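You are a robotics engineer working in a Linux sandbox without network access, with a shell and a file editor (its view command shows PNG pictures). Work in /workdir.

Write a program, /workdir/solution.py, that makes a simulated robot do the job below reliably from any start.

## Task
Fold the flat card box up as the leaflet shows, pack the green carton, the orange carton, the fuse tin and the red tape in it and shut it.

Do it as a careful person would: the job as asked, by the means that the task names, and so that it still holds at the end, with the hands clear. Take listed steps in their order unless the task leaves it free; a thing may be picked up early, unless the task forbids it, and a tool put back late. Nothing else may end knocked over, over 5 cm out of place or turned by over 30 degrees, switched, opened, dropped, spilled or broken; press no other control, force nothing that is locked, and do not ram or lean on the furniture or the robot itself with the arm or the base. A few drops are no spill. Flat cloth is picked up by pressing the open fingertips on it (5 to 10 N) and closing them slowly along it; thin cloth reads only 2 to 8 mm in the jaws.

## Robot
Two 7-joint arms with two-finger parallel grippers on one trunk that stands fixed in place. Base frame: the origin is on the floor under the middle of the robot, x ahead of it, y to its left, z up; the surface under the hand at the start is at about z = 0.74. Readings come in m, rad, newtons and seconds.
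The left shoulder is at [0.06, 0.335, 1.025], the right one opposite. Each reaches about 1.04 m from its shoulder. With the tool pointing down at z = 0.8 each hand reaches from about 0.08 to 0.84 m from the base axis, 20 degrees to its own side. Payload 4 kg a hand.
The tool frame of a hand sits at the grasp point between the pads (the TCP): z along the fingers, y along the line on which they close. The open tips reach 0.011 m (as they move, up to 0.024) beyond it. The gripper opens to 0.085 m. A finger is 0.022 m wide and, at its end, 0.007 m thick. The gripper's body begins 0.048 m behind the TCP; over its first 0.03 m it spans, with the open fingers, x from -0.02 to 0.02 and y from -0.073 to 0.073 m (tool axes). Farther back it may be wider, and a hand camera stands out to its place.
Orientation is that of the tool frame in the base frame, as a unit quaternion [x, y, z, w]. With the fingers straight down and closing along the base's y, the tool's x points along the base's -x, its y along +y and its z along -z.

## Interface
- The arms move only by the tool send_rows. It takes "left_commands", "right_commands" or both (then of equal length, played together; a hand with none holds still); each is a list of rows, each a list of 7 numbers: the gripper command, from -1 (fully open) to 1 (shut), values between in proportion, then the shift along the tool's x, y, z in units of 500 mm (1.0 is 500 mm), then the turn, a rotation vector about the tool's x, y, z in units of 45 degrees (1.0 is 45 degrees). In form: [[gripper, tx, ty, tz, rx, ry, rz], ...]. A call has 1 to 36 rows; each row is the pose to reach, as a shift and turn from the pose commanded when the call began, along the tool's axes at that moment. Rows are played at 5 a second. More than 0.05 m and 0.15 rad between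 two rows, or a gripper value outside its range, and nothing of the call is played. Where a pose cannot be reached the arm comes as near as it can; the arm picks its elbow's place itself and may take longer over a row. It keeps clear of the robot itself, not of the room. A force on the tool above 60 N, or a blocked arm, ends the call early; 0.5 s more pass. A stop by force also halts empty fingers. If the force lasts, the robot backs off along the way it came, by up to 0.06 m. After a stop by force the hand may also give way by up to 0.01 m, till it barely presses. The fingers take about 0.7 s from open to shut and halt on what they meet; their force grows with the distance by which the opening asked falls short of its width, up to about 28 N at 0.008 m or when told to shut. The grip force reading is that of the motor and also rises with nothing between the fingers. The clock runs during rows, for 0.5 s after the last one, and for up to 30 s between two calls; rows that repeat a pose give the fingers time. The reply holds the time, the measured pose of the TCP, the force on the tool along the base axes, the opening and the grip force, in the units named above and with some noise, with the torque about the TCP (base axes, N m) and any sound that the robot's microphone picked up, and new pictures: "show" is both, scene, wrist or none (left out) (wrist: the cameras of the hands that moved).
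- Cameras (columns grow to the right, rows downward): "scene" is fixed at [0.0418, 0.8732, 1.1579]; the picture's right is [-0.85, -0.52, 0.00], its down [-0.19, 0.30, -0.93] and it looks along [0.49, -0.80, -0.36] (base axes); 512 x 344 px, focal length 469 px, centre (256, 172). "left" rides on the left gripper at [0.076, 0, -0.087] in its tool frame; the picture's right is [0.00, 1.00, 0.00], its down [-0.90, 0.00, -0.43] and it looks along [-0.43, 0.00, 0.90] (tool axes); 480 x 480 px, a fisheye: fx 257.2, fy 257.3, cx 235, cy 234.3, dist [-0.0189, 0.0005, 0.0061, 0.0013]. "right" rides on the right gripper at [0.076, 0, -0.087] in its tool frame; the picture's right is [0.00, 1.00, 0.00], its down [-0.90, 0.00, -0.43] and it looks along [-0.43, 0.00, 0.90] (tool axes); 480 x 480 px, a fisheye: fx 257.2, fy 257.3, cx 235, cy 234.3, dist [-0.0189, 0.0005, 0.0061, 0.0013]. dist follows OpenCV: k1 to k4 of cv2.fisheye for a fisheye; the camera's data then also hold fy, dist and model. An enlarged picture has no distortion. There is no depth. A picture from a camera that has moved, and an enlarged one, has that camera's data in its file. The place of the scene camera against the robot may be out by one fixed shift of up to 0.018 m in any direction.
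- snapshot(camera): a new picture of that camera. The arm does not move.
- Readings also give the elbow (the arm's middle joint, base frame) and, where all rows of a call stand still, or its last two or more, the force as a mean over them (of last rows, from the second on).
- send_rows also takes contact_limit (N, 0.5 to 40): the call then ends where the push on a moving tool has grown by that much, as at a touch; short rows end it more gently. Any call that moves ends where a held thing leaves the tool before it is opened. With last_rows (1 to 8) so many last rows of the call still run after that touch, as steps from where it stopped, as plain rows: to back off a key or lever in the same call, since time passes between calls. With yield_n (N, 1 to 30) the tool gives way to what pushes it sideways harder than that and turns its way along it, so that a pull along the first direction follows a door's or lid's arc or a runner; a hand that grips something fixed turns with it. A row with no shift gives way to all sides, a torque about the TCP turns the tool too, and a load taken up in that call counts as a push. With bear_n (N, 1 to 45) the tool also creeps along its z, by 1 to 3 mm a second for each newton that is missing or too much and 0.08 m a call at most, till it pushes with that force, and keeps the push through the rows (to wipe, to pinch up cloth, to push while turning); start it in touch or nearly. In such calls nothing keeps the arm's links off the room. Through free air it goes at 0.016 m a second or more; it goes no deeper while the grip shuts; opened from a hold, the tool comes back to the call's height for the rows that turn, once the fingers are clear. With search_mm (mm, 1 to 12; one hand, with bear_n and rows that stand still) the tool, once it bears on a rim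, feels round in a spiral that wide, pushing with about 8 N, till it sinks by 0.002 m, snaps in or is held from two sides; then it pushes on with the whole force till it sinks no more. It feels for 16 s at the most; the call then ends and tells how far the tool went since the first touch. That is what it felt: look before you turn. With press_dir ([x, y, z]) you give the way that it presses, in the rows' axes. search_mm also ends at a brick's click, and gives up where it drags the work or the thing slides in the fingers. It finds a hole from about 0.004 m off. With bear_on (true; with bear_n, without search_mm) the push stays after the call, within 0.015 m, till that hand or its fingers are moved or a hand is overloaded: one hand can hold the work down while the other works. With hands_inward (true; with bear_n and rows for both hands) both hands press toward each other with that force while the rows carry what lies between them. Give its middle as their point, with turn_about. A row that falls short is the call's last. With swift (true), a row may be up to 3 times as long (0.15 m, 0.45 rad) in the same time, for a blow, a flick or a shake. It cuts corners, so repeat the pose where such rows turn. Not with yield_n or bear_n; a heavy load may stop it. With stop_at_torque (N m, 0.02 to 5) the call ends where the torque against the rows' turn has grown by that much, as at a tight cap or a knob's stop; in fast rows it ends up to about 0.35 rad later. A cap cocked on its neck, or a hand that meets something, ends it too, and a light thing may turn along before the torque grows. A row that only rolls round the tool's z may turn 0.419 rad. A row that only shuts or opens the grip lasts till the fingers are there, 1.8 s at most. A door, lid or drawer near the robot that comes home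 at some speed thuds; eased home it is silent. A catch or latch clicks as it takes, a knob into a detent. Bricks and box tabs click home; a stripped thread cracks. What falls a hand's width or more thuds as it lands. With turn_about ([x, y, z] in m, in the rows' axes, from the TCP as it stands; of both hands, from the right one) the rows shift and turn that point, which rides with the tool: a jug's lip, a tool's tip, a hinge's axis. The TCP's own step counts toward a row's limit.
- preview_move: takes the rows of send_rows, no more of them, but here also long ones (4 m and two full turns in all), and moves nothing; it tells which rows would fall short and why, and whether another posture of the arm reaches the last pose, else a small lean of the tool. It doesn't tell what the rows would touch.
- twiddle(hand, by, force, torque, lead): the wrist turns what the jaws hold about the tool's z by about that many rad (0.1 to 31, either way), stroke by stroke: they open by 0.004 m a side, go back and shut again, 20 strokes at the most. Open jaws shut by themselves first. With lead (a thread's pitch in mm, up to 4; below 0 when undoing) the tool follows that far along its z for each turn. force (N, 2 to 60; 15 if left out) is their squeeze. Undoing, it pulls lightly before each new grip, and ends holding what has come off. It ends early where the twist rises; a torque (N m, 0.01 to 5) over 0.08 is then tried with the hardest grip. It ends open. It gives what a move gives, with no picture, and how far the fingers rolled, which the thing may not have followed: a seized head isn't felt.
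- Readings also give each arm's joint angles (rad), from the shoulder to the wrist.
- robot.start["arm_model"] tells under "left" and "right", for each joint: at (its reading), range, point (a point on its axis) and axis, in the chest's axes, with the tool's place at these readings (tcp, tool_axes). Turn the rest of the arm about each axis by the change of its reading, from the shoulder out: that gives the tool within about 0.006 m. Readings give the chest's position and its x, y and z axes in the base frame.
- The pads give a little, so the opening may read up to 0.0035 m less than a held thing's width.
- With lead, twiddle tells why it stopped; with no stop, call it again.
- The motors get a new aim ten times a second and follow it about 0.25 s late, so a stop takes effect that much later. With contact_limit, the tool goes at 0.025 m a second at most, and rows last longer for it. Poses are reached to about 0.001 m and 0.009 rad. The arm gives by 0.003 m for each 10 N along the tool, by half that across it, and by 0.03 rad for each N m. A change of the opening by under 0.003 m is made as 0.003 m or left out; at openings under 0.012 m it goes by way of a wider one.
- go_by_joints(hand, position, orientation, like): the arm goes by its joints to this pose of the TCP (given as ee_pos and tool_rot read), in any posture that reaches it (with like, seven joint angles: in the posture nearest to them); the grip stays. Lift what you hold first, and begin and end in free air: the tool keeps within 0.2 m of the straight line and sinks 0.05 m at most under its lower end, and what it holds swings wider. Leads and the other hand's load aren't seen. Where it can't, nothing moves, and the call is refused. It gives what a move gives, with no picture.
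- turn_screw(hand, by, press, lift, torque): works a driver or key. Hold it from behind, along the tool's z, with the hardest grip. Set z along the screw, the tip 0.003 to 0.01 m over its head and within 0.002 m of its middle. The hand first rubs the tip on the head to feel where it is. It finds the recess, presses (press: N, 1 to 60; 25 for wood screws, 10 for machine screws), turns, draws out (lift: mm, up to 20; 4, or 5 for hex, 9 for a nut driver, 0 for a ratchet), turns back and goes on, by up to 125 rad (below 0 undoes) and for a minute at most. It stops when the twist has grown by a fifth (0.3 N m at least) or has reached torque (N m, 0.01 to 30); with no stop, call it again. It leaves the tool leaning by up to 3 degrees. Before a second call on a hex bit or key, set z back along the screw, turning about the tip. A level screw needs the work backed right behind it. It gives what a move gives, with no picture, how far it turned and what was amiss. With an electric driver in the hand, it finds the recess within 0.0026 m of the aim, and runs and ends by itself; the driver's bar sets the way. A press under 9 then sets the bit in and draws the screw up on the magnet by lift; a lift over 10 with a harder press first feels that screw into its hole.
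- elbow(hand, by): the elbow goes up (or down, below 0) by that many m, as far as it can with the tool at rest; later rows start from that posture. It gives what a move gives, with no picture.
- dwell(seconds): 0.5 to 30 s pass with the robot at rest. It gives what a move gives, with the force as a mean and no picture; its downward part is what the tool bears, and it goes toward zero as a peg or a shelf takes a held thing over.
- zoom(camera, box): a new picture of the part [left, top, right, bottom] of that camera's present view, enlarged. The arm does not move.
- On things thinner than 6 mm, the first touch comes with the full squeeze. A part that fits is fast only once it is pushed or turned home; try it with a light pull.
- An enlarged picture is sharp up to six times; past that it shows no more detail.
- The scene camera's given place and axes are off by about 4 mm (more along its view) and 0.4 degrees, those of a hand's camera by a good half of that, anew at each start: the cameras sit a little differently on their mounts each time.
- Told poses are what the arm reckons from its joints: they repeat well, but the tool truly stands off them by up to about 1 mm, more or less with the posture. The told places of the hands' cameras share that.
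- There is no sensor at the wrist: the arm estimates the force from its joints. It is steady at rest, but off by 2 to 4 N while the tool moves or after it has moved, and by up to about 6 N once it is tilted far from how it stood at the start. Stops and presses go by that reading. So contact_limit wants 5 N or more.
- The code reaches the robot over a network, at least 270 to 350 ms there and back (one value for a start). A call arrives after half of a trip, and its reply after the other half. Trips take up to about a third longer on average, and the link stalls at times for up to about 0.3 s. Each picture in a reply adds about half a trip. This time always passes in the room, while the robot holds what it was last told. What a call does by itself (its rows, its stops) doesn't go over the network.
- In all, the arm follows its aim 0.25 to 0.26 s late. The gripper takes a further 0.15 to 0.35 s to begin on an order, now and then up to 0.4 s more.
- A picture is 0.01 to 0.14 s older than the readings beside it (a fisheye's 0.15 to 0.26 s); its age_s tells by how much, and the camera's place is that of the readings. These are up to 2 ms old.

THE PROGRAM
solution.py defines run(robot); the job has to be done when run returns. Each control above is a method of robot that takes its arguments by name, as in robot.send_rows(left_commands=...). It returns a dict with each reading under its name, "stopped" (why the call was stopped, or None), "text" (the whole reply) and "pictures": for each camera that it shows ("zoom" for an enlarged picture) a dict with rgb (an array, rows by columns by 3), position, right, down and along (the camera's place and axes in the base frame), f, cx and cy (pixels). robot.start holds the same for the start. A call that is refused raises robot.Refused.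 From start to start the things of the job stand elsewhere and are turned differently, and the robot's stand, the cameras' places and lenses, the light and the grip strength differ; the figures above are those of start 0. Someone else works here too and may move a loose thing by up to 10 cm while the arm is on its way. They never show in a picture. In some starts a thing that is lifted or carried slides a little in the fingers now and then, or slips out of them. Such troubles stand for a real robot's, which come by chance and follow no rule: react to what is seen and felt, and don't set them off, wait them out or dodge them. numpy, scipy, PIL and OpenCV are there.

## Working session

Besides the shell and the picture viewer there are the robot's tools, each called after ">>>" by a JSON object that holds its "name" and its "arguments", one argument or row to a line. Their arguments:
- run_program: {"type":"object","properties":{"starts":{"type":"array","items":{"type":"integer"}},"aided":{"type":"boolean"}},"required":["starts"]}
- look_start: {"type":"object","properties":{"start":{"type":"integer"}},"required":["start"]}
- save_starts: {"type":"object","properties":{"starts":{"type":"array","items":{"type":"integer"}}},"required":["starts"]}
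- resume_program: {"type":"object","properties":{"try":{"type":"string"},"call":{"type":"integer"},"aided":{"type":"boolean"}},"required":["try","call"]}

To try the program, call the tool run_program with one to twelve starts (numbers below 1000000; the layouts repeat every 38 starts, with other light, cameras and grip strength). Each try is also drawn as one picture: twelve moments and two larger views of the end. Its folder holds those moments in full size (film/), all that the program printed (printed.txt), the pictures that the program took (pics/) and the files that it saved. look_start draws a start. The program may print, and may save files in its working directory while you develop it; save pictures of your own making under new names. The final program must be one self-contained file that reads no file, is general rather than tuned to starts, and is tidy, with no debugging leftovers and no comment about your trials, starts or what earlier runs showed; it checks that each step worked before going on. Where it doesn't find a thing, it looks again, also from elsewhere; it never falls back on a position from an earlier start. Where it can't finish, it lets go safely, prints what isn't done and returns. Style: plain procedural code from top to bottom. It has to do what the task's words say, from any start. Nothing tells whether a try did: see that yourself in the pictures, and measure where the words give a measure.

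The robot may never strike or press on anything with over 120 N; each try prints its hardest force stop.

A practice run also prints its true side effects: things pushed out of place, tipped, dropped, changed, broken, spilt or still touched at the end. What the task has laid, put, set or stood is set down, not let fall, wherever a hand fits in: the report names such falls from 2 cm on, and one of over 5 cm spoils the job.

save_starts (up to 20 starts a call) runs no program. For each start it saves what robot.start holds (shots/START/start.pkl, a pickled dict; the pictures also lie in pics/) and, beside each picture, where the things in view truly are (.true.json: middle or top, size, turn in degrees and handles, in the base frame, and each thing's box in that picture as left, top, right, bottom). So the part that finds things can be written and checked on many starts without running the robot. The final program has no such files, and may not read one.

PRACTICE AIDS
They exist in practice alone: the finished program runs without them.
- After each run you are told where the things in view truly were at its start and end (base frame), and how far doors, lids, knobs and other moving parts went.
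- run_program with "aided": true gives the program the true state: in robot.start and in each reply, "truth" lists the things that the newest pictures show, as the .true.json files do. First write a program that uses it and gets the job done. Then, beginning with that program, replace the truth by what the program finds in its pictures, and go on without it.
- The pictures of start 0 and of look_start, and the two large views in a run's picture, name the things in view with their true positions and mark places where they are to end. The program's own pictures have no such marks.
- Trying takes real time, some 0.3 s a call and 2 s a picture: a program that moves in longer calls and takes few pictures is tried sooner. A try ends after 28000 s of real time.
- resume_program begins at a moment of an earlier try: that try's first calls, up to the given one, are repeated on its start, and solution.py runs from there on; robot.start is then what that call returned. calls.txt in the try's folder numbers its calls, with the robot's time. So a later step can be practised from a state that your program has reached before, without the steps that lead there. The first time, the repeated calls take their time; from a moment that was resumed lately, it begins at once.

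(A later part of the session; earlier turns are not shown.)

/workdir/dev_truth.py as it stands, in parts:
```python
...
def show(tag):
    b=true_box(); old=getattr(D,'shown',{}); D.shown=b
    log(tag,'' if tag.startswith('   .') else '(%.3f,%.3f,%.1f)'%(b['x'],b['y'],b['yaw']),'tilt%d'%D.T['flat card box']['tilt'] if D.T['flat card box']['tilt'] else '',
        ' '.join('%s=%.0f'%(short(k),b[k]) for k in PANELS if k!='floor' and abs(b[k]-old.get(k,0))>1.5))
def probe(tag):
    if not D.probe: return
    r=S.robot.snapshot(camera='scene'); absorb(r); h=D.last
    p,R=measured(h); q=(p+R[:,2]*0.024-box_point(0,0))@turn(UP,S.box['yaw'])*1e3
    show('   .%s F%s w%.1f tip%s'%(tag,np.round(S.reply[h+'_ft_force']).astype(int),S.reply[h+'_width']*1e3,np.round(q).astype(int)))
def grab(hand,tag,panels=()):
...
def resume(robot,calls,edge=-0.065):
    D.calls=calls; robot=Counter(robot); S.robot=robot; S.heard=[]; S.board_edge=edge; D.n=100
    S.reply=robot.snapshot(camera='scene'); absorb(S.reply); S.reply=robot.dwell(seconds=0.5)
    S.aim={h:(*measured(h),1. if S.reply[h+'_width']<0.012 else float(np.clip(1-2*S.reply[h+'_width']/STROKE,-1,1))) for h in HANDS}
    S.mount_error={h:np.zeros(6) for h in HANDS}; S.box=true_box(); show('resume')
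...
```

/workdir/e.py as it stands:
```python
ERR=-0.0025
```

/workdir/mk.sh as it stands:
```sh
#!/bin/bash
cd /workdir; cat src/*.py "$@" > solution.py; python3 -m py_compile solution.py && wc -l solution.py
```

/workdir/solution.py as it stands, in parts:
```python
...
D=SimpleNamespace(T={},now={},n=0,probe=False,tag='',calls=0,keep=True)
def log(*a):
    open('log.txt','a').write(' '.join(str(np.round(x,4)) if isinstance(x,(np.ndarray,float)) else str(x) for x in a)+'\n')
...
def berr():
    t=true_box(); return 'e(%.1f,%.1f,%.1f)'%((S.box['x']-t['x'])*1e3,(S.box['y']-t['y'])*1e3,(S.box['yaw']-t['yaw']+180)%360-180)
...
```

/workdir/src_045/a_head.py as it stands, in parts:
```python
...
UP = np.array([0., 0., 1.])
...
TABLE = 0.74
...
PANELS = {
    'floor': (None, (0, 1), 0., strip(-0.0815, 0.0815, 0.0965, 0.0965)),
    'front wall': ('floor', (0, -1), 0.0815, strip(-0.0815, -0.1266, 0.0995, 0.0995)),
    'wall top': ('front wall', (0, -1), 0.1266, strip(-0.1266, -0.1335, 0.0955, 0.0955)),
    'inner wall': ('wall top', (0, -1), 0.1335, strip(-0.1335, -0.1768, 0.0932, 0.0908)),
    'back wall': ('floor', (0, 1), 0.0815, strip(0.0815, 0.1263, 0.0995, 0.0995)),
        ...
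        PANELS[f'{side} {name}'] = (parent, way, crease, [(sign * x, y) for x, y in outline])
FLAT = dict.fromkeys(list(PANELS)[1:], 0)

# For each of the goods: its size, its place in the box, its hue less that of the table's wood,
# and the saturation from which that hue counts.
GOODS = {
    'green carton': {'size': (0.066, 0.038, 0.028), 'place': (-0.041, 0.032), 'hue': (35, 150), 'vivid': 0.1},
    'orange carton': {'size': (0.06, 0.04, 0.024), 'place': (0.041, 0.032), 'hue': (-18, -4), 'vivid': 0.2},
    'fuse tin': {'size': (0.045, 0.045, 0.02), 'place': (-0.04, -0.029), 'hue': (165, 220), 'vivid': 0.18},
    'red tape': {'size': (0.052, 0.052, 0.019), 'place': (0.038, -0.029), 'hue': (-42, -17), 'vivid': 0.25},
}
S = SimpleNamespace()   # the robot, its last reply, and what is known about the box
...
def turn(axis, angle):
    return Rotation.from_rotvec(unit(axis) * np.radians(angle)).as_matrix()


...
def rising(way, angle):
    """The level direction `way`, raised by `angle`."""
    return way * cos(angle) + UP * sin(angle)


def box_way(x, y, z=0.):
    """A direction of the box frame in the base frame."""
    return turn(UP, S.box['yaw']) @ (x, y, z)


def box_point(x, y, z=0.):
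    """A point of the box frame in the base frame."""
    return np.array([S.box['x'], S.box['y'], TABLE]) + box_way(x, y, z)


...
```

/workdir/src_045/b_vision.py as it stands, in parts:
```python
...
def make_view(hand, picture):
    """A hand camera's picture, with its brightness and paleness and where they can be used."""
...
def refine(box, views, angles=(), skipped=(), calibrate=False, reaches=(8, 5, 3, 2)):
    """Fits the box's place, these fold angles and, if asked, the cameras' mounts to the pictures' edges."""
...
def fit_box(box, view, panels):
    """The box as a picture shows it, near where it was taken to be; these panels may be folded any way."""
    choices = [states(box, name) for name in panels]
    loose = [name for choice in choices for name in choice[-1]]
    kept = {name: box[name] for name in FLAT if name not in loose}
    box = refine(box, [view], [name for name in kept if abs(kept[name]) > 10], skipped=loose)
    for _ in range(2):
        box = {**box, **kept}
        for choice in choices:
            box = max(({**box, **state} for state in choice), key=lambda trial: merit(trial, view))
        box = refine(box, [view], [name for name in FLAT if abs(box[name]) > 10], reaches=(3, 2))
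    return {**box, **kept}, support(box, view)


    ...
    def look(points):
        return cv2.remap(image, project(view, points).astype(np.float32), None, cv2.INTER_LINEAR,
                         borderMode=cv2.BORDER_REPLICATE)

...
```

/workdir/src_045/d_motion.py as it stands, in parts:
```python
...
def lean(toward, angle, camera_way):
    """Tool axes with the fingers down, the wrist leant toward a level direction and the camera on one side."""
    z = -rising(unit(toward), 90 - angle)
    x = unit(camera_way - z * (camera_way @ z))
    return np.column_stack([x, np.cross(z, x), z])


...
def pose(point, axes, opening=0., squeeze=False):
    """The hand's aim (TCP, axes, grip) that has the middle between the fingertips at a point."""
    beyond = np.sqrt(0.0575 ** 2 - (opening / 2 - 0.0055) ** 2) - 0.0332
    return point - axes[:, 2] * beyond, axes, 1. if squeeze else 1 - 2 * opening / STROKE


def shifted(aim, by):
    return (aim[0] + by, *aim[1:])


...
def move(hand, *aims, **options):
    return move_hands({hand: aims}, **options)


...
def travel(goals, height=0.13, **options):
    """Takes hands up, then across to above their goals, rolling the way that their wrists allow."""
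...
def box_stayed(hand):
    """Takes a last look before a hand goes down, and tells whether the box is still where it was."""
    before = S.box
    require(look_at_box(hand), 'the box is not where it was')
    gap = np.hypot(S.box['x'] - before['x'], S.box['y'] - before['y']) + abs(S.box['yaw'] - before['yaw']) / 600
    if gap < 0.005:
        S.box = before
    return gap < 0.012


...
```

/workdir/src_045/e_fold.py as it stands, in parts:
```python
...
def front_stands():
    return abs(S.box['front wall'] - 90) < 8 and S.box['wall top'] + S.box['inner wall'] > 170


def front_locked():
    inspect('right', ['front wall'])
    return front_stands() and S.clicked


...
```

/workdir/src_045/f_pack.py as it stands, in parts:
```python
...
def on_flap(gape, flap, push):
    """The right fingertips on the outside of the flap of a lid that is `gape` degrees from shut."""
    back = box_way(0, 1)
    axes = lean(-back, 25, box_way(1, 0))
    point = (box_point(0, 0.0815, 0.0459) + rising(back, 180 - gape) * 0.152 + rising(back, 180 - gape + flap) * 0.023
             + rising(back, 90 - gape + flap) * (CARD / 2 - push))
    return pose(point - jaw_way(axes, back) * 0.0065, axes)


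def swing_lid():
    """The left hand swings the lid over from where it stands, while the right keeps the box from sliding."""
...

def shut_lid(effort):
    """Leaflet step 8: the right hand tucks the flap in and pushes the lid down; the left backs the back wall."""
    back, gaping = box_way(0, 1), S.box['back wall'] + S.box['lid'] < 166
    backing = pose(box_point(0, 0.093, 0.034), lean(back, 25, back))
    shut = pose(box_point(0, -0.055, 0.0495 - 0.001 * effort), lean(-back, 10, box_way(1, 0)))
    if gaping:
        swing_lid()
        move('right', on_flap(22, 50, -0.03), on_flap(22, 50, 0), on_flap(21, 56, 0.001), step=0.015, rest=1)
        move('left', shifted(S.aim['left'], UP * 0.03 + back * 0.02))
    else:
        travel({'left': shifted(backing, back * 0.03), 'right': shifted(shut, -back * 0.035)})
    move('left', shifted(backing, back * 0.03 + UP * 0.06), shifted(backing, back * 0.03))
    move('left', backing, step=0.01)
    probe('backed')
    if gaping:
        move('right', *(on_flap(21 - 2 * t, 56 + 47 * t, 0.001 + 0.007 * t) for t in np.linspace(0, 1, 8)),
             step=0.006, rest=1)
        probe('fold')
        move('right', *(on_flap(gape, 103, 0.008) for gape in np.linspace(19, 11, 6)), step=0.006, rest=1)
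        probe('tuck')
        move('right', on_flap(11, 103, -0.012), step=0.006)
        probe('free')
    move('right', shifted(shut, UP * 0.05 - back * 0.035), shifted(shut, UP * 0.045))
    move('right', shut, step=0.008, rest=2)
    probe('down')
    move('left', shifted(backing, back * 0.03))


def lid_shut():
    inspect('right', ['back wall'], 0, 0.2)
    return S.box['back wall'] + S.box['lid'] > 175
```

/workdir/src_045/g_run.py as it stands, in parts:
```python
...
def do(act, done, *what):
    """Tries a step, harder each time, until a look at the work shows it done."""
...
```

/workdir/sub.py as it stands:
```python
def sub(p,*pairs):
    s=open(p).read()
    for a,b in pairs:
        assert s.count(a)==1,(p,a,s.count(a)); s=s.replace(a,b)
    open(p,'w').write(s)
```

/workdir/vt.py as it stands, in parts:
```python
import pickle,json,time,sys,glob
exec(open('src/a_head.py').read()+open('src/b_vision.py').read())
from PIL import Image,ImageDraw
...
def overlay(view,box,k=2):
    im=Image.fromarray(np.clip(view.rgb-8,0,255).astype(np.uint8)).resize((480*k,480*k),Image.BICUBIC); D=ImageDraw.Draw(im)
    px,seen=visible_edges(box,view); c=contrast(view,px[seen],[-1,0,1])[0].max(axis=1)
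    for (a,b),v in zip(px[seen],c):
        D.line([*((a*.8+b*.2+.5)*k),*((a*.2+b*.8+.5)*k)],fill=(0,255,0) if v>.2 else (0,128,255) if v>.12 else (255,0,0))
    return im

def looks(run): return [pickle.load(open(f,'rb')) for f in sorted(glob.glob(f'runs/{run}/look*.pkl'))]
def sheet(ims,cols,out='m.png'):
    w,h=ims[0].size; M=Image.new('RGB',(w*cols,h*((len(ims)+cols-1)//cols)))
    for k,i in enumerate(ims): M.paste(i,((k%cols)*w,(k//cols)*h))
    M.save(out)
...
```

View /workdir/m.png

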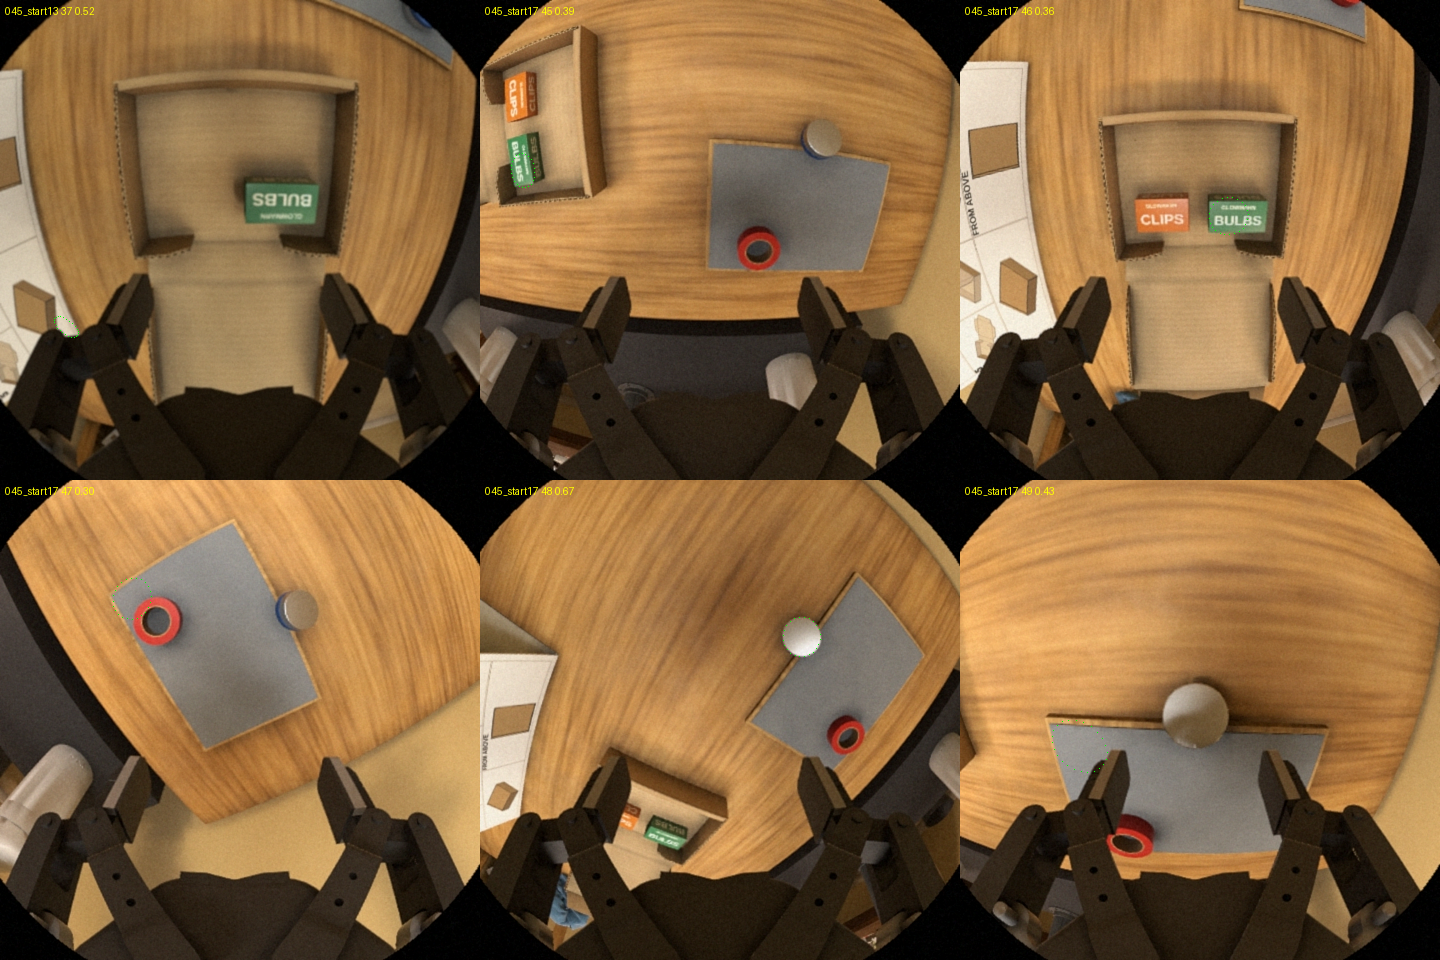

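```bash
cd /workdir && for s in 33 11 29 30 35 51; do echo == $s; awk '/^pack green/{f=1} /^shut/{exit} f&&/^[a-z]/{t=$0} f&&/NOT DONE|FAILED|elbow|tilt|>/{print t " :: " $0}' runs/045_start$s/log.txt | cut -c1-170 | head -8; done; sed -n 322,329p runs/045_start17/calls.txt | tr '\n' ';'; cat t10.py; ls runs/045_start30/film; sed -n 351,373p runs/045_start30/calls.txt | tr '\n' ';'
```

```text
== 33
== 11
== 29
== 30
== 35
== 51
pack orange carton call 282 ::   FAILED the thing slipped out of the fingers call 290
pack orange carton call 282 ::   NOT DONE call 297
pack fuse tin call 313 ::      > right hand out of reach, approached as far as the arm can: row 5 (row 5: joint 4 at its end (1 is at the shoulder); short by 0.014 m and 
pack fuse tin call 313 ::   FAILED a pose is out of reach call 315
pack fuse tin call 313 ::      > right hand out of reach, approached as far as the arm can: row 1 (row 1: joint 4 at its end (1 is at the shoulder); short by 0.025 m and 
pack fuse tin call 313 ::   NOT DONE call 320
pack fuse tin call 313 ::   FAILED a pose is out of reach call 321
pack fuse tin call 313 ::      > right hand out of reach, approached as far as the arm can: row 5 (row 5: joint 4 at its end (1 is at the shoulder); short by 0.021 m and 
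322 762.3 s snapshot;323 764.7 s send_rows;324 768.0 s send_rows;325 771.2 s send_rows;326 772.6 s send_rows;327 774.4 s send_rows;328 776.6 s send_rows;329 778.4 s send_rows;from vt import *
S.mount_error={h:np.zeros(6) for h in HANDS}
def ev(v,T,tag,names=GOODS):
    o=[]
    for k in names:
        g=spot_good(v,k); t=T[k]
        if g is None: print('  none',tag,k); continue
        1; e=(g.foot-(*t['centre'][:2],t['foot_top_z'][0]))*1e3; ey=(g.yaw-t['yaw']+90)%180-90 if 'carton' in k else 0
        o.append((k,g.score,*e,ey,0))
        if np.hypot(*e[:2])>7 or abs(ey)>5 or o[-1][-1]: print('  BAD',tag,k[:6],'%.2f (%.0f %.0f %.0f) %.0f %d'%o[-1][1:])
    return o
def summ(R):
    for k in GOODS:
        A=np.array([r[1:] for r in R if r[0]==k and np.hypot(*r[2:4])<7],float); print(k,len(A),'score',np.round(np.sort(A[:,0])[[0,1,len(A)//2,-1]],2),'mean',np.round(A[:,1:5].mean(0),1),'sd',np.round(A[:,1:5].std(0),1))
if __name__=='__main__':
    R=[]; t0=time.time()
    for s in range(38):
        d,T=shot(s); R+=ev(make_view('right',d['pictures']['right']),T,s,[k for k in GOODS if k in T])
    print((time.time()-t0)/38); summ(R); R=[]
    for r in ['037_start0']+RUNS[1:]:
        for n,l in enumerate(looks(r)):
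            if l['tag']=='good': R+=ev(make_view('right',l['pic']),l['T'],(r,n),[k for k in GOODS if k in l['seen'] and l['T'][k]['centre'][1]<-.03])
    summ(R)
00_0s.png
01_45s.png
02_86s.png
03_117s.png
04_176s.png
05_247s.png
06_346s.png
07_477s.png
08_658s.png
09_771s.png
10_905s.png
11_1024s.png
351 843.0 s snapshot;352 848.1 s send_rows;353 849.8 s send_rows;354 852.4 s send_rows;355 854.4 s send_rows;356 857.7 s send_rows;357 860.6 s send_rows;358 862.4 s send_rows;359 864.1 s send_rows;360 866.7 s send_rows;361 867.8 s send_rows;362 869.6 s send_rows;363 871.1 s send_rows;364 873.7 s send_rows;365 875.9 s send_rows;366 877.6 s send_rows;367 879.2 s send_rows;368 881.6 s send_rows;369 883.4 s send_rows;370 885.3 s send_rows;371 887.1 s send_rows;372 892.1 s send_rows;373 892.4 s snapshot;
```

```bash
cd /workdir && cat > t15.py <<'E'
from vt import *
ims=[]
for r,n in [a.split(':') for a in sys.argv[1:]]:
    l=pickle.load(open(f'runs/{r}/look{int(n):03d}.pkl','rb')); ims.append(Image.fromarray(l['pic']['rgb']).convert('RGB'))
    t=l['truth']; T=l['T']
    for k in GOODS: print(r,n,k,(((np.array(T[k]['centre'])-(t['x'],t['y'],TABLE))@turn(UP,t['yaw']))*1e3).round(),end='; ')
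    print({k:round(v,3) for k,v in t.items() if k in('x','y','yaw','lid','back wall','lid flap','wall top')})
sheet(ims,3)
E
python3 t15.py 045_start30:48 045_start30:49 045_start30:53
```

```text
045_start30 48 green carton [-41.  32.  17.]; 045_start30 48 orange carton [42. 29. 15.]; 045_start30 48 fuse tin [-38. -31.  13.]; 045_start30 48 red tape [ 38. -34.  12.]; {'x': np.float64(0.511), 'y': np.float64(0.03), 'yaw': np.float64(-0.646), 'wall top': 91.5, 'back wall': 32.5, 'lid': -0.3, 'lid flap': 48.1}
045_start30 49 green carton [-41.  31.  17.]; 045_start30 49 orange carton [44. 29. 15.]; 045_start30 49 fuse tin [-38. -32.  13.]; 045_start30 49 red tape [ 39. -34.  12.]; {'x': 0.51, 'y': 0.021, 'yaw': -1.0, 'wall top': 94.0, 'back wall': 85.9, 'lid': 81.0, 'lid flap': 87.7}
045_start30 53 green carton [-41.  33.  17.]; 045_start30 53 orange carton [43. 30. 15.]; 045_start30 53 fuse tin [-39. -31.  13.]; 045_start30 53 red tape [ 38. -35.  13.]; {'x': 0.508, 'y': 0.013, 'yaw': -2.0, 'wall top': 95.2, 'back wall': 85.9, 'lid': 81.0, 'lid flap': 87.6}
```

View /workdir/m.png

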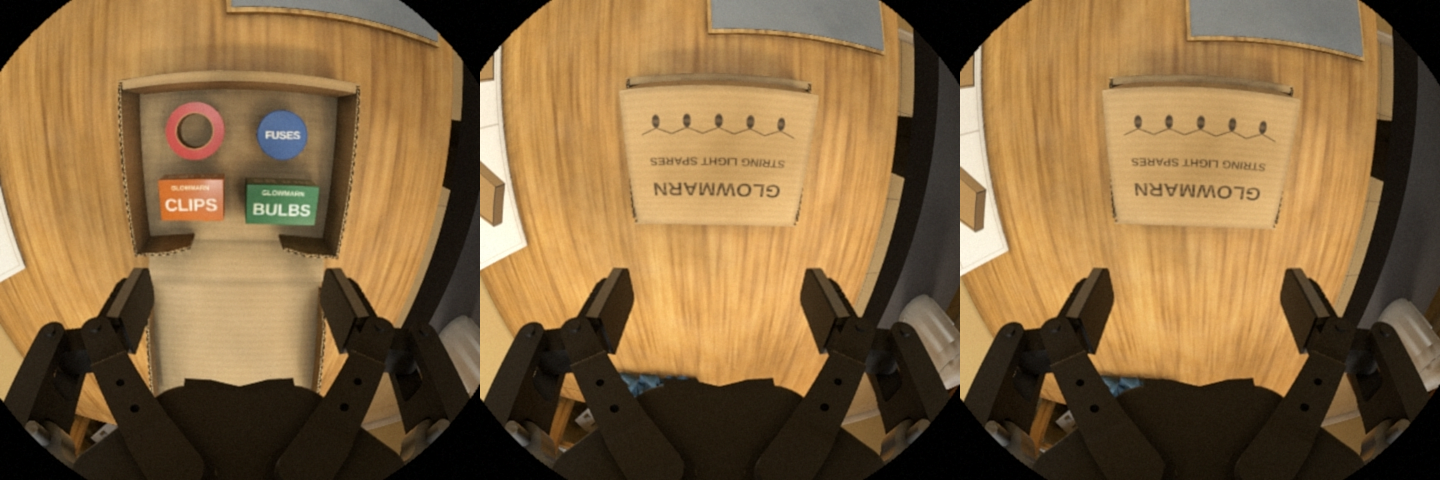

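```bash
cd /workdir && for d in runs/040_* runs/045_*; do echo -n "${d#runs/} "; awk '/^raise_back/{f=1} f&&/  look/{printf "%s%s ", $2,$4} /^shut/{printf "| "}' $d/log.txt | cut -c1-230; echo; done; grep cal runs/045_start30/log.txt runs/045_start17/log.txt
python3 - <<'E'
from sub import sub
sub('dev.py',("    show('   .%s F%s w%.1f tip%s'%(tag,","    show('   .%s%s F%s w%.1f tip%s'%(tag,berr(),"))
E
cat > x3.py <<'E'
def run(robot):
    resume(robot,351,-0.1,MOUNT); D.probe=True
    S.box['y']+=ERR
    try:
        shut_lid(0); lid_shut(); show('end')
    except Failed as e: log('GAVE UP',e)
E
```

```text
040_start1 re(0.7,0.0,0.3) re(1.2,0.6,0.3) re(0.6,-0.1,0.2) re(0.4,-0.2,0.4) re(0.8,-2.6,0.3) re(0.7,-1.8,0.3) re(-0.0,-0.3,0.3) re(0.6,-0.8,0.3) re(0.2,-0.6,0.0) re(0.3,-0.5,0.4) | re(0.5,-0.4,0.8) 

040_start10 re(-0.2,0.3,0.1) re(-0.5,0.2,-0.2) re(-1.0,0.0,-0.2) re(-0.5,-1.3,-0.2) re(-0.4,-3.2,0.0) re(-0.3,-1.9,-0.1) re(-0.2,-1.1,-0.2) re(-0.3,-1.3,-0.1) re(-0.2,-1.2,-0.2) re(-0.2,-1.7,-0.1) | re(-1.8,3.2,-0.3) 

040_start2 re(0.1,-0.1,-0.0) re(0.4,-0.7,-0.3) re(0.3,0.3,-0.0) re(0.5,-1.7,-0.1) re(0.6,-2.3,0.1) re(0.6,-2.0,-0.1) re(-0.4,0.6,0.1) re(0.7,-1.9,-0.0) re(-0.2,-0.8,-0.2) re(0.7,-1.8,-0.1) | re(0.7,-0.0,0.4) 

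040_start22 re(0.2,0.6,0.2) re(0.3,1.5,0.4) re(-0.0,-0.1,-0.1) re(0.2,-0.5,0.0) re(-5.5,1.7,-1.2) re(0.6,-0.7,0.0) re(0.0,-0.2,0.1) re(0.2,-1.0,-0.0) re(0.2,-0.3,0.1) re(0.3,-1.3,0.0) | re(-0.0,-0.7,0.4) 

040_start5 re(2.8,-1.2,0.7) re(2.9,0.2,0.7) re(1.1,-1.0,0.5) re(2.0,-2.4,0.8) re(1.2,-3.4,0.6) re(2.0,-2.5,0.8) re(1.4,-1.1,0.7) re(2.4,-2.1,0.8) re(2.0,-2.2,0.7) re(2.1,-2.4,0.8) | re(1.4,-1.5,1.1) 

040_start6 re(0.6,1.2,0.7) re(1.2,0.2,0.8) re(0.2,-0.2,0.6) re(0.7,-0.6,0.8) re(0.5,-1.0,0.6) re(0.8,-1.0,0.8) re(0.7,0.0,0.8) re(0.9,-1.2,0.8) re(0.9,-1.0,0.7) re(0.6,-0.9,0.8) | re(-1.1,3.5,0.5) 

045_start11 re(-0.2,0.6,0.0) re(-0.2,0.0,0.3) re(-0.9,-0.0,0.1) re(-0.2,-2.0,0.1) re(-7.7,-1.4,0.0) re(-0.4,-2.7,0.3) re(-0.5,-1.0,0.4) re(-0.6,-2.2,0.3) re(-0.4,-1.3,0.2) re(-0.5,-2.4,0.3) | re(-2.2,0.4,-0.0) 

045_start13 re(1.2,-0.9,0.0) re(1.5,-1.6,-0.3) re(1.0,-1.1,-0.2) re(1.0,-3.5,-0.1) re(2.1,-3.1,-0.1) re(1.4,-3.5,-0.1) re(1.4,-3.1,-0.1) re(1.4,-4.1,-0.1) re(1.0,-2.7,-0.1) re(1.0,-3.1,-0.2) re(1.2,-2.9,-0.2) 

045_start17 re(-0.2,0.4,-0.2) re(-1.0,-0.0,0.1) re(-1.2,-0.6,0.1) re(-0.3,-1.4,-0.0) re(-0.4,-2.3,0.1) re(-0.2,-1.9,-0.0) re(-0.5,-0.5,-0.0) re(-0.4,-1.1,0.0) re(-0.2,-1.3,0.1) re(-0.3,-1.7,-0.0) re(-0.1,-0.4,0.0) 

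045_start29 re(-0.0,0.4,0.1) re(-0.7,-0.4,-0.3) re(-0.6,-0.2,0.2) re(-0.1,-0.5,0.3) re(-0.2,-1.9,0.3) re(0.3,-0.7,0.1) re(0.1,-0.1,0.0) re(-0.0,-1.0,0.2) re(0.5,-0.3,-0.1) re(0.5,-0.2,0.1) | re(-0.6,-0.1,-0.3) 

045_start30 re(1.1,-1.4,-0.0) re(1.7,-0.4,0.4) re(0.6,0.1,0.1) re(1.4,-3.5,0.0) re(1.1,-2.5,0.1) re(1.4,-3.5,0.0) re(-0.2,-1.4,0.3) re(1.0,-3.7,-0.0) re(-0.0,-0.7,-0.1) re(1.5,-3.5,0.0) | re(1.7,1.8,0.0) re(1.6,2.7,-0.0) re(1.1,3.3,-0.2) re(1

045_start33 re(0.5,-0.3,-0.1) re(-0.0,0.4,-0.1) re(0.2,-0.7,-0.0) re(0.6,-1.5,0.0) re(0.2,-1.3,-0.2) re(0.1,-0.9,-0.0) re(0.1,-0.2,0.2) re(0.2,-1.3,0.0) re(0.5,0.1,-0.1) re(0.2,-1.1,-0.0) | re(0.1,-0.9,0.1) 

045_start35 re(-0.1,1.5,-0.0) re(-0.6,1.1,-0.4) re(-1.8,0.8,-0.2) re(-0.7,-0.6,0.0) re(-1.0,-1.0,0.0) re(-0.6,-0.2,0.1) re(-0.2,-0.6,-0.0) re(-0.6,-0.3,0.1) re(0.1,-1.7,-0.3) re(-0.6,-0.3,0.1) | re(-1.4,0.8,0.1) 

045_start51 re(-0.7,0.1,0.0) re(-1.0,-0.0,-0.4) re(-0.2,-0.8,-0.0) re(-1.0,-2.5,-0.0) re(-0.8,-2.5,0.0) re(-7.2,-2.5,0.1) re(-1.0,-2.7,0.1) re(-0.8,-3.3,0.1) re(-0.9,-2.9,0.1) re(-0.7,-3.4,0.1) re(-0.9,-2.3,0.1) re(-0.8,-2.8,0.1) 

runs/045_start30/log.txt:cal True e(0.7,-0.1,-0.2) [2.1, -0.1, 9.7, 0.3, -0.1, 0.1] [-1.6, 1.0, -0.3, -0.3, 0.0, -0.1]
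runs/045_start30/log.txt:fold_side left call 17
runs/045_start30/log.txt:fold_side right call 38
runs/045_start30/log.txt:fold_ears back 165 72 call 70
runs/045_start30/log.txt:fold_ears front 165 76 call 88
runs/045_start30/log.txt:crease_front call 106
runs/045_start30/log.txt:lock_front call 127
runs/045_start30/log.txt:  FAILED the inner wall did not go down call 145
runs/045_start30/log.txt:  NOT DONE call 150
runs/045_start30/log.txt:fold_ears back 180 88 call 176
runs/045_start30/log.txt:fold_wing left call 204
runs/045_start30/log.txt:fold_wing right call 225
runs/045_start30/log.txt:fold_flap call 246
runs/045_start30/log.txt:raise_back call 266
runs/045_start30/log.txt:pack green carton call 287
runs/045_start30/log.txt:pack orange carton call 303
runs/045_start30/log.txt:pack fuse tin call 319
runs/045_start30/log.txt:pack red tape call 335
runs/045_start30/log.txt:shut_lid call 351
runs/045_start30/log.txt:  NOT DONE call 373
runs/045_start30/log.txt:  NOT DONE call 383
runs/045_start30/log.txt:  NOT DONE call 393
runs/045_start30/log.txt:  NOT DONE call 403
runs/045_start30/log.txt:  NOT DONE call 413
runs/045_start30/log.txt:  FAILED shut lid failed: it did not stay call 413
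runs/045_start17/log.txt:cal True e(-0.3,-0.3,-0.2) [2.1, -2.6, 3.0, -0.0, -0.1, -0.0] [0.1, -1.6, 1.7, 0.1, 0.2, 0.1]
runs/045_start17/log.txt:fold_side right call 18
runs/045_start17/log.txt:fold_side left call 39
runs/045_start17/log.txt:fold_ears back 165 72 call 70
runs/045_start17/log.txt:fold_ears front 165 76 call 88
runs/045_start17/log.txt:crease_front call 106
runs/045_start17/log.txt:lock_front call 127
runs/045_start17/log.txt:  FAILED the inner wall did not go down call 145
runs/045_start17/log.txt:  NOT DONE call 151
runs/045_start17/log.txt:fold_ears back 180 88 call 177
runs/045_start17/log.txt:fold_wing left call 205
runs/045_start17/log.txt:fold_wing right call 226
runs/045_start17/log.txt:fold_flap call 247
runs/045_start17/log.txt:raise_back call 267
runs/045_start17/log.txt:pack green carton call 288
runs/045_start17/log.txt:  FAILED the thing slipped out of the fingers call 298
runs/045_start17/log.txt:pack orange carton call 303
runs/045_start17/log.txt:pack fuse tin call 319
runs/045_start17/log.txt:  FAILED the thing slipped out of the fingers call 327
runs/045_start17/log.txt:  NOT DONE call 340
runs/045_start17/log.txt:  FAILED the fuse tin does not stay in sight call 379
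runs/045_start17/log.txt:  NOT DONE call 392
runs/045_start17/log.txt:  FAILED the fuse tin does not stay in sight call 431
runs/045_start17/log.txt:  NOT DONE call 444
runs/045_start17/log.txt:  FAILED the fuse tin does not stay in sight call 483
runs/045_start17/log.txt:  NOT DONE call 496
runs/045_start17/log.txt:  FAILED the fuse tin does not stay in sight call 535
runs/045_start17/log.txt:  NOT DONE call 548
runs/045_start17/log.txt:  FAILED pack failed: the fuse tin does not stay in sight call 548
```

```bash
cd /workdir && cat > t16.py <<'E'
from vt import *
l=pickle.load(open('runs/045_start30/look048.pkl','rb')); S.mount_error=l['mount']; v=make_view(l['hand'],l['pic'])
b,s=fit_box(l['prior'],v,()); print({k:(round(b[k],3),round(l['truth'][k],3)) for k in b})
sheet([overlay(v,x,3).crop((270,150,1170,1250)) for x in (l['truth'],b)],2)
E
python3 t16.py
```

```text
{'front wall': (np.float64(89.986), 89.4), 'wall top': (np.float64(93.655), 91.5), 'inner wall': (np.float64(85.425), 87.6), 'back wall': (np.float64(31.416), 32.5), 'lid': (0, -0.3), 'lid flap': (np.float64(46.026), 48.1), 'left side': (np.float64(93.924), 89.3), 'left front ear': (np.float64(84.874), 89.6), 'left back ear': (np.float64(94.757), 94.9), 'left lid wing': (np.float64(97.739), 97.7), 'right side': (np.float64(91.638), 89.3), 'right front ear': (np.float64(87.465), 89.6), 'right back ear': (np.float64(94.605), 94.9), 'right lid wing': (np.float64(96.645), 98.5), 'x': (np.float64(0.513), np.float64(0.511)), 'y': (np.float64(0.026), np.float64(0.03)), 'yaw': (np.float64(-0.603), np.float64(-0.646))}
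```

View /workdir/m.png

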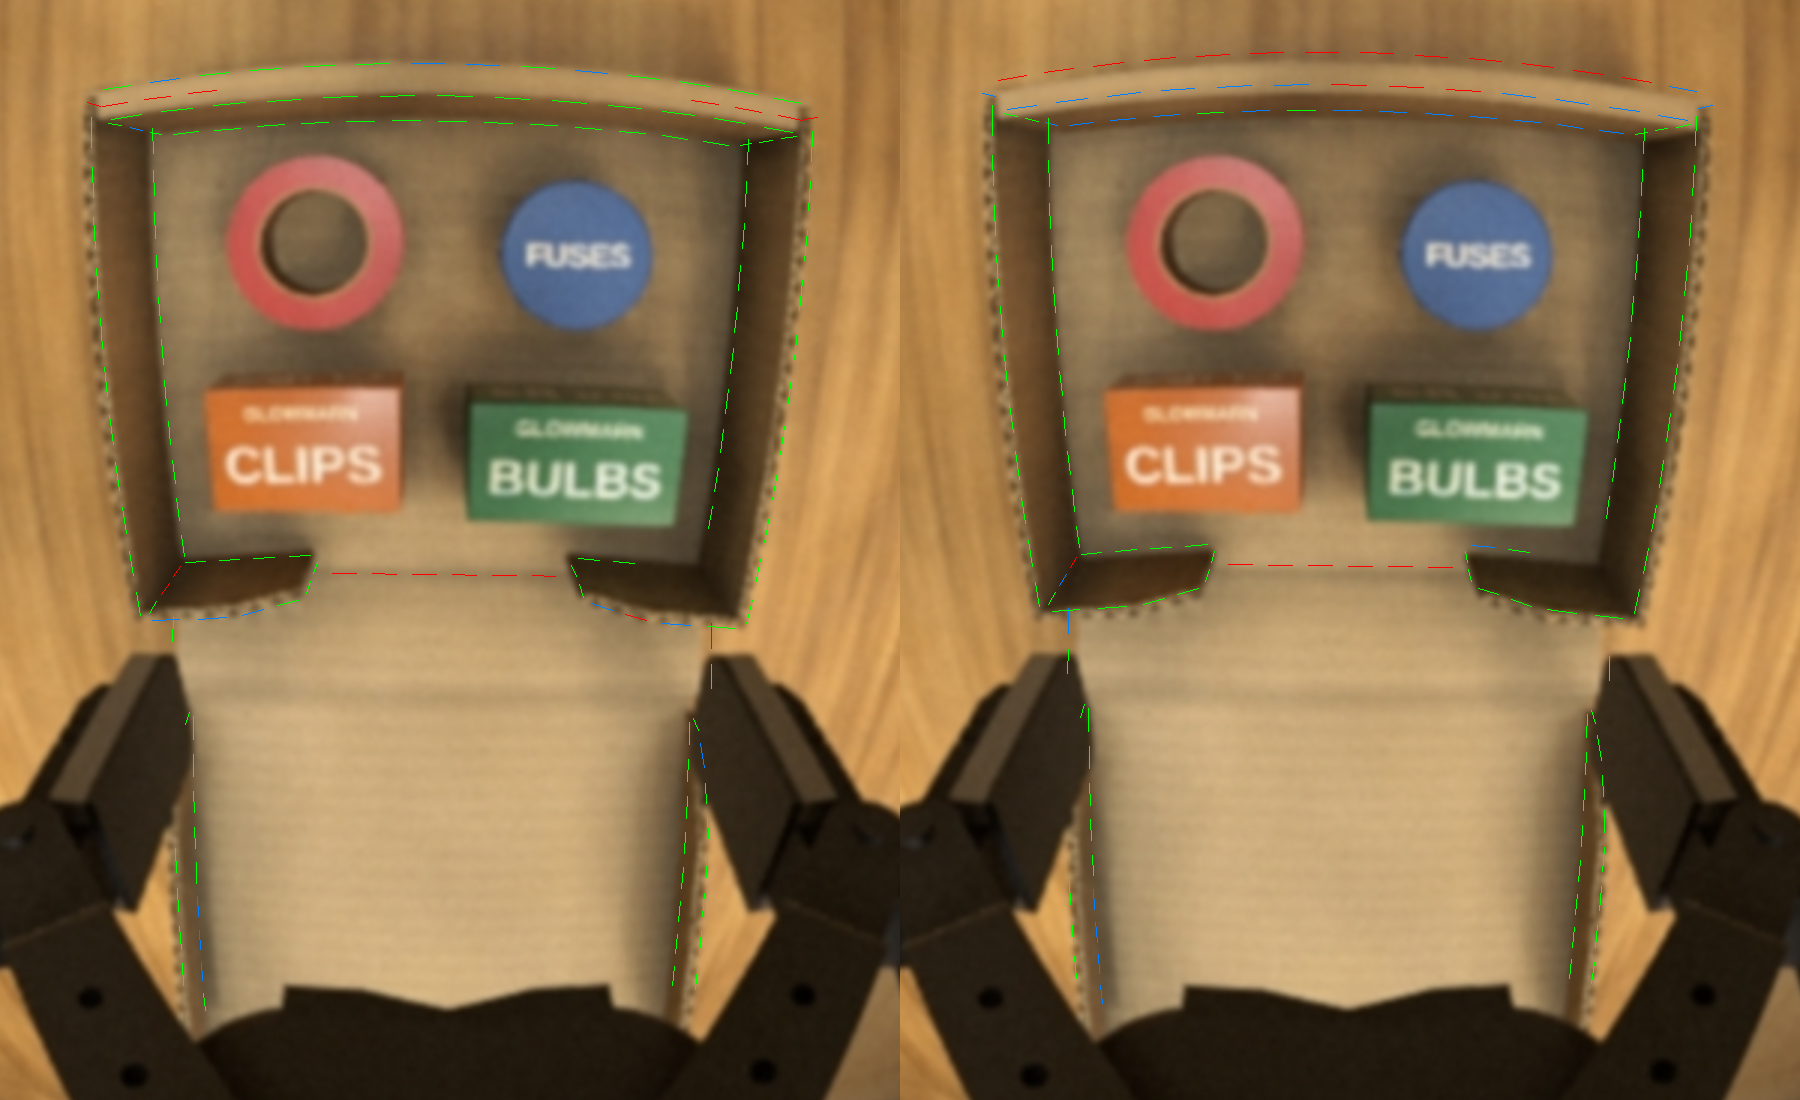

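```bash
cd /workdir && python3 - <<'E'
from sub import sub
sub('src/a_head.py',("FLAT = dict.fromkeys(list(PANELS)[1:], 0)\n","""FLAT = dict.fromkeys(list(PANELS)[1:], 0)
LOCKED = {name: 89.5 for name in FLAT if 'side' in name or 'front' in name} | {'wall top': 92, 'inner wall': 87}
"""))
sub('src/b_vision.py',
('''    box = refine(box, [view], [name for name in kept if abs(kept[name]) > 10], skipped=loose)
''','''    springy = [name for name in FLAT if box[name] != LOCKED.get(name)]
    box = refine(box, [view], [name for name in springy if abs(kept.get(name, 0)) > 10], skipped=loose)
'''),
("[name for name in FLAT if abs(box[name]) > 10], reaches=(3, 2))","[name for name in springy if abs(box[name]) > 10], reaches=(3, 2))"))
sub('src/e_fold.py',('''    return front_stands() and S.clicked
''','''    locked = front_stands() and S.clicked
    if locked:
        S.box.update(LOCKED)
    return locked
'''))
sub('src/d_motion.py',('''    if gap < 0.005:
        S.box = before
    return gap < 0.012
''','''    if gap < 0.01:
        S.box = before
    return gap < 0.01
'''))
E
python3 -V; cat > t17.py <<'E'
from vt import *
from multiprocessing import Pool
def one(a):
    r,n,l=a; t=l['truth']; p={**l['prior'],**LOCKED}
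    S.mount_error=l['mount']; v=make_view(l['hand'],l['pic'])
    b,s=fit_box(p,v,['back wall'] if l['tag']=='shut_lid' else ())
    return r,n,l['tag']+l['hand'][0]+('low' if v.position[2]<.94 else ''),s,(b['x']-t['x'])*1e3,(b['y']-t['y'])*1e3,b['yaw']-t['yaw'],b['back wall']+b['lid']-t['back wall']-t['lid']
J=[]
for d in sorted(glob.glob('runs/040*')+glob.glob('runs/045*')):
    used={int(x) for x in re.findall(r'look(\d+)',open(d+'/log.txt').read())}
    for n,l in enumerate(looks(d[5:]),1):
        if n in used and l['tag'] in('pack','shut_lid'): J.append((d[5:],n,l))
O=Pool(2).map(one,J)
for g in sorted({o[2] for o in O}):
    A=np.array([o[3:] for o in O if o[2]==g]); print(g,len(A),'mean',A.mean(0).round(2),'sd',A.std(0).round(2),'min',A.min(0).round(2),'max',A.max(0).round(2))
E
OMP_NUM_THREADS=1 python3 t17.py
```

```text
Python 3.13.15
packr 66 mean [ 0.86  0.31  0.06  0.12 -0.45] sd [0.03 0.83 0.76 0.31 0.18] min [ 0.81 -0.98 -1.59 -0.44 -0.78] max [ 0.91  2.1   1.94  0.8  -0.06]
packrlow 50 mean [ 0.87  0.06  0.18  0.14 -0.49] sd [0.04 0.73 0.68 0.3  0.18] min [ 0.77 -2.01 -1.28 -0.36 -0.78] max [ 0.95  1.96  1.9   0.89 -0.06]
shut_lidr 15 mean [0.76 0.23 3.76 0.28 1.32] sd [0.06 1.46 0.72 0.49 1.19] min [ 0.67 -3.34  2.06 -0.37 -1.53] max [0.86 2.48 4.91 1.34 3.34]
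```

```bash
cd /workdir && echo "ERR=-0.0035; MOUNT=[[2.1, -0.1, 9.7, 0.3, -0.1, 0.1],[-1.6, 1.0, -0.3, -0.3, 0.0, -0.1]]" > e.py; sed -i 's/    S.box\[.y.\]+=ERR/    S.box["y"]+=ERR; S.box.update(LOCKED)/' x3.py; ./mk.sh dev.py e.py x3.py
```

```text
1421 solution.py
```

>>> {"name": "resume_program", "arguments": {
  "try": "045_start30",
  "call": 351,
  "aided": true
}}

```text
start 30: the program ran to its end; ended at 896 s after 31 calls; force stops 0; side effects: none; picture: runs/046_start30/film.png
truly, at the start (base frame, m): flat card box middle [0.463, 0.032, 0.741], turned -93.0 degrees; green carton middle [0.346, -0.257, 0.765], turned -178.0 degrees; flat card box inside top [0.465, 0.031, 0.743], turned -93.0 degrees; orange carton middle [0.342, -0.173, 0.763], turned -178.0 degrees; fuse tin middle [0.463, -0.252, 0.761], turned 92.0 degrees; red tape middle [0.459, -0.168, 0.76], turned 92.0 degrees; flat card box left side middle [0.47, 0.15, 0.741], turned to 0.0 degrees (shut 90.0, open 0.0); flat card box front wall middle [0.359, 0.038, 0.741], turned to -0.0 degrees (shut 90.0, open 0.0); flat card box back wall middle [0.567, 0.025, 0.741], turned to -0.0 degrees (shut 90.0, open 0.0); flat card box wall top middle [0.333, 0.039, 0.741], turned to -0.0 degrees (shut 90.0, open 0.0); flat card box left front ear middle [0.364, 0.157, 0.741], turned to -0.0 degrees (shut 90.0, open 0.0); flat card box left back ear middle [0.574, 0.144, 0.741], turned to 0.0 degrees (shut 90.0, open 0.0); flat card box right side middle [0.456, -0.087, 0.741], turned to 0.0 degrees (shut 90.0, open 0.0); flat card box inner wall middle [0.308, 0.041, 0.741], turned to 0.0 degrees (shut 90.0, open 0.0); flat card box right front ear middle [0.35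, -0.081, 0.741], turned to -0.0 degrees (shut 90.0, open 0.0); flat card box right back ear middle [0.56, -0.093, 0.741], turned to 0.0 degrees (shut 90.0, open 0.0)
truly, at the end (base frame, m): flat card box middle [0.51, 0.023, 0.741], turned -1.0 degrees; green carton middle [0.47, 0.055, 0.757], turned 179.0 degrees; flat card box inside top [0.51, 0.024, 0.743], turned -1.0 degrees; orange carton middle [0.553, 0.052, 0.755], turned 180.0 degrees; fuse tin middle [0.471, -0.008, 0.753], turned -178.0 degrees; red tape middle [0.548, -0.012, 0.752], turned -178.0 degrees; flat card box lid middle [0.51, 0.03, 0.787], turned to 92.4 degrees (shut 90.0, open 0.0); flat card box back wall middle [0.511, 0.105, 0.764], turned to 87.2 degrees (shut 90.0, open 0.0); flat card box wall top middle [0.509, -0.056, 0.786], turned to 91.5 degrees (shut 90.0, open 0.0); flat card box left back ear middle [0.44, 0.102, 0.764], turned to 89.3 degrees (shut 90.0, open 0.0); flat card box right back ear middle [0.583, 0.1, 0.764], turned to 89.3 degrees (shut 90.0, open 0.0); flat card box left lid wing middle [0.421, 0.028, 0.77], turned to 97.7 degrees (shut 90.0, open 0.0); flat card box right lid wing middle [0.6, 0.026, 0.77], turned to 97.7 degrees (shut 90.0, open 0.0); flat card box lid flap middle [0.51, -0.048, 0.769], turned to 87.0 degrees (shut 90.0, open 0.0); flat card box left side middle [0.414, 0.024, 0.764], turned to 89.3 degrees (shut 90.0, open 0.0); flat card box right side middle [0.607, 0.022, 0.764], turned to 89.3 degrees (shut 90.0, open 0.0)
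truly, parts that move: flat card box left side turns from 90 (shut) to 0 (open) degrees: 0 at the start, 0 to 160.9 on the way, 89.3 at the end; flat card box front wall turns from 90 (shut) to 0 (open) degrees: -0 at the start, -0 to 90.8 on the way, 89.3 at the end; flat card box back wall turns from 90 (shut) to 0 (open) degrees: -0 at the start, -0.3 to 90.7 on the way, 87.2 at the end; flat card box wall top turns from 90 (shut) to 0 (open) degrees: -0 at the start, -0 to 118 on the way, 91.5 at the end; flat card box left front ear turns from 90 (shut) to 0 (open) degrees: -0 at the start, -78.9 to 162.9 on the way, 89.6 at the end; flat card box left back ear turns from 90 (shut) to 0 (open) degrees: 0 at the start, -78.9 to 172 on the way, 89.3 at the end; flat card box right side turns from 90 (shut) to 0 (open) degrees: 0 at the start, 0 to 160.1 on the way, 89.3 at the end; flat card box inner wall turns from 90 (shut) to 0 (open) degrees: 0 at the start, 0 to 110.2 on the way, 87.6 at the end
```

```bash
cd /workdir; cut -c1-190 runs/046_start30/log.txt; ls runs/046_start30/pics | grep scene.png | tr '\n' ' '
```

```text
resume FW=89 WT=92 IW=88 BW=32 LF=48 LS=89 LBE=95 RS=89 RBE=95
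   .lid55e(0.2,-0.5,-0.6) F[-3  3  1] w0.0 tip[ 0 10 99] BW=91 lid=54 LFE=90 LLW=98 RFE=90 RLW=98
   .lid68e(1.2,2.5,-0.6) F[-1  1  1] w0.0 tip[ 0 -1 84] lid=66
   .backede(0.2,-0.5,-0.6) F[-1  4  0] w0.0 tip[ 0 94 34] lid=69 LF=57
   .folde(0.2,-0.5,-0.6) F[ 0 -8  2] w0.0 tip[  0 -67  69] BW=85 lid=76 LF=111 LBE=90 RBE=90
   .tucke(-0.8,-2.5,-0.6) F[ 1 -8  2] w0.0 tip[  1 -70  49] lid=83
   .freee(1.2,3.5,0.4) F[ 1  0 -2] w0.0 tip[ -1 -85  48] LF=90
   .downe(1.2,3.5,0.4) F[ 1  0 -1] w0.0 tip[  0 -55  49] lid=92 LF=87
  look201 r 0.50/0.59 e(-2.0,2.7,0.5)  BW92/87 lid89/92 LF90/87
end 
403_scene.png 411_scene.png 414_scene.png 419_scene.png 421_scene.png 423_scene.png 425_scene.png 428_scene.png 
```

```bash
cd /workdir && python3 - <<'E'
from sub import sub
s=open('src/f_pack.py').read()
a=s.index('def shut_lid(effort):'); b=s.index('def lid_shut():')
s=s[:a]+'''def tuck_flap(gape, flap):
    """Folds the flap in from this angle and draws it down inside the front wall."""
    move('right', *(on_flap(gape, flap + (103 - flap) * t, 0.001 + 0.007 * t) for t in np.linspace(0, 1, 8)),
         step=0.006, rest=1)
    probe('fold')
    move('right', *(on_flap(a, 103, 0.008) for a in np.linspace(gape, 8, 8)), step=0.006, rest=1)
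    probe('tuck')
    move('right', on_flap(8, 103, -0.012), step=0.006)
    probe('free')


def shut_lid(effort):
    """Leaflet step 8: the right hand tucks the flap in and pushes the lid down; the left backs the back wall."""
    back, gape, flap = box_way(0, 1), 180 - S.box['back wall'] - S.box['lid'], 80
    backing = pose(box_point(0, 0.093, 0.034), lean(back, 25, back))
    shut = pose(box_point(0, -0.055, 0.0495 - 0.001 * effort), lean(-back, 10, box_way(1, 0)))
    if gape > 20:
        swing_lid()
        gape, flap = 20, 56
        move('right', on_flap(22, 50, -0.03), on_flap(22, 50, 0), on_flap(21, flap, 0.001), step=0.015, rest=1)
        move('left', shifted(S.aim['left'], UP * 0.03 + back * 0.02))
    else:
        ready = on_flap(max(gape, 9), flap, -0.02)
        travel({'left': shifted(backing, back * 0.03), 'right': ready})
        move('right', ready)
    move('left', shifted(backing, back * 0.03 + UP * 0.06), shifted(backing, back * 0.03))
    move('left', backing, step=0.01)
    probe('backed')
    if gape > 8:
        tuck_flap(gape, flap)
    move('right', shifted(shut, UP * 0.05 - back * 0.035), shifted(shut, UP * 0.045))
    move('right', shut, step=0.008, rest=2)
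    probe('down')
    move('left', shifted(backing, back * 0.03))


'''+s[b:]
open('src/f_pack.py','w').write(s)
sub('src/f_pack.py',("rising(back, 180 - gape + flap) * 0.023","rising(back, 180 - gape + flap) * 0.018"))
E
cat > x4.py <<'E'
def run(robot):
    resume(robot,351,-0.1,MOUNT); D.probe=True
    S.box["y"]+=ERR; S.box.update(LOCKED)
    global tuck_flap
    good=tuck_flap
    def tuck_flap(gape,flap):
        move('right', *(on_flap(gape, flap + (103 - flap) * t, 0.001 + 0.007 * t) for t in np.linspace(0, 1, 8)),step=0.006, rest=1)
        move('right', *(on_flap(a, 103, 0.008) for a in np.linspace(gape, SH, 8)), step=0.006, rest=1)
        move('right', on_flap(SH, 103, -0.012), step=0.006); probe('shallow')
    try:
        shut_lid(0); r=lid_shut(); show('first %s'%r); tuck_flap=good
        if not r: do(shut_lid,lid_shut)
    except Failed as e: log('GAVE UP',e)
E
./mk.sh dev.py e.py x3.py
```

```text
1429 solution.py
```

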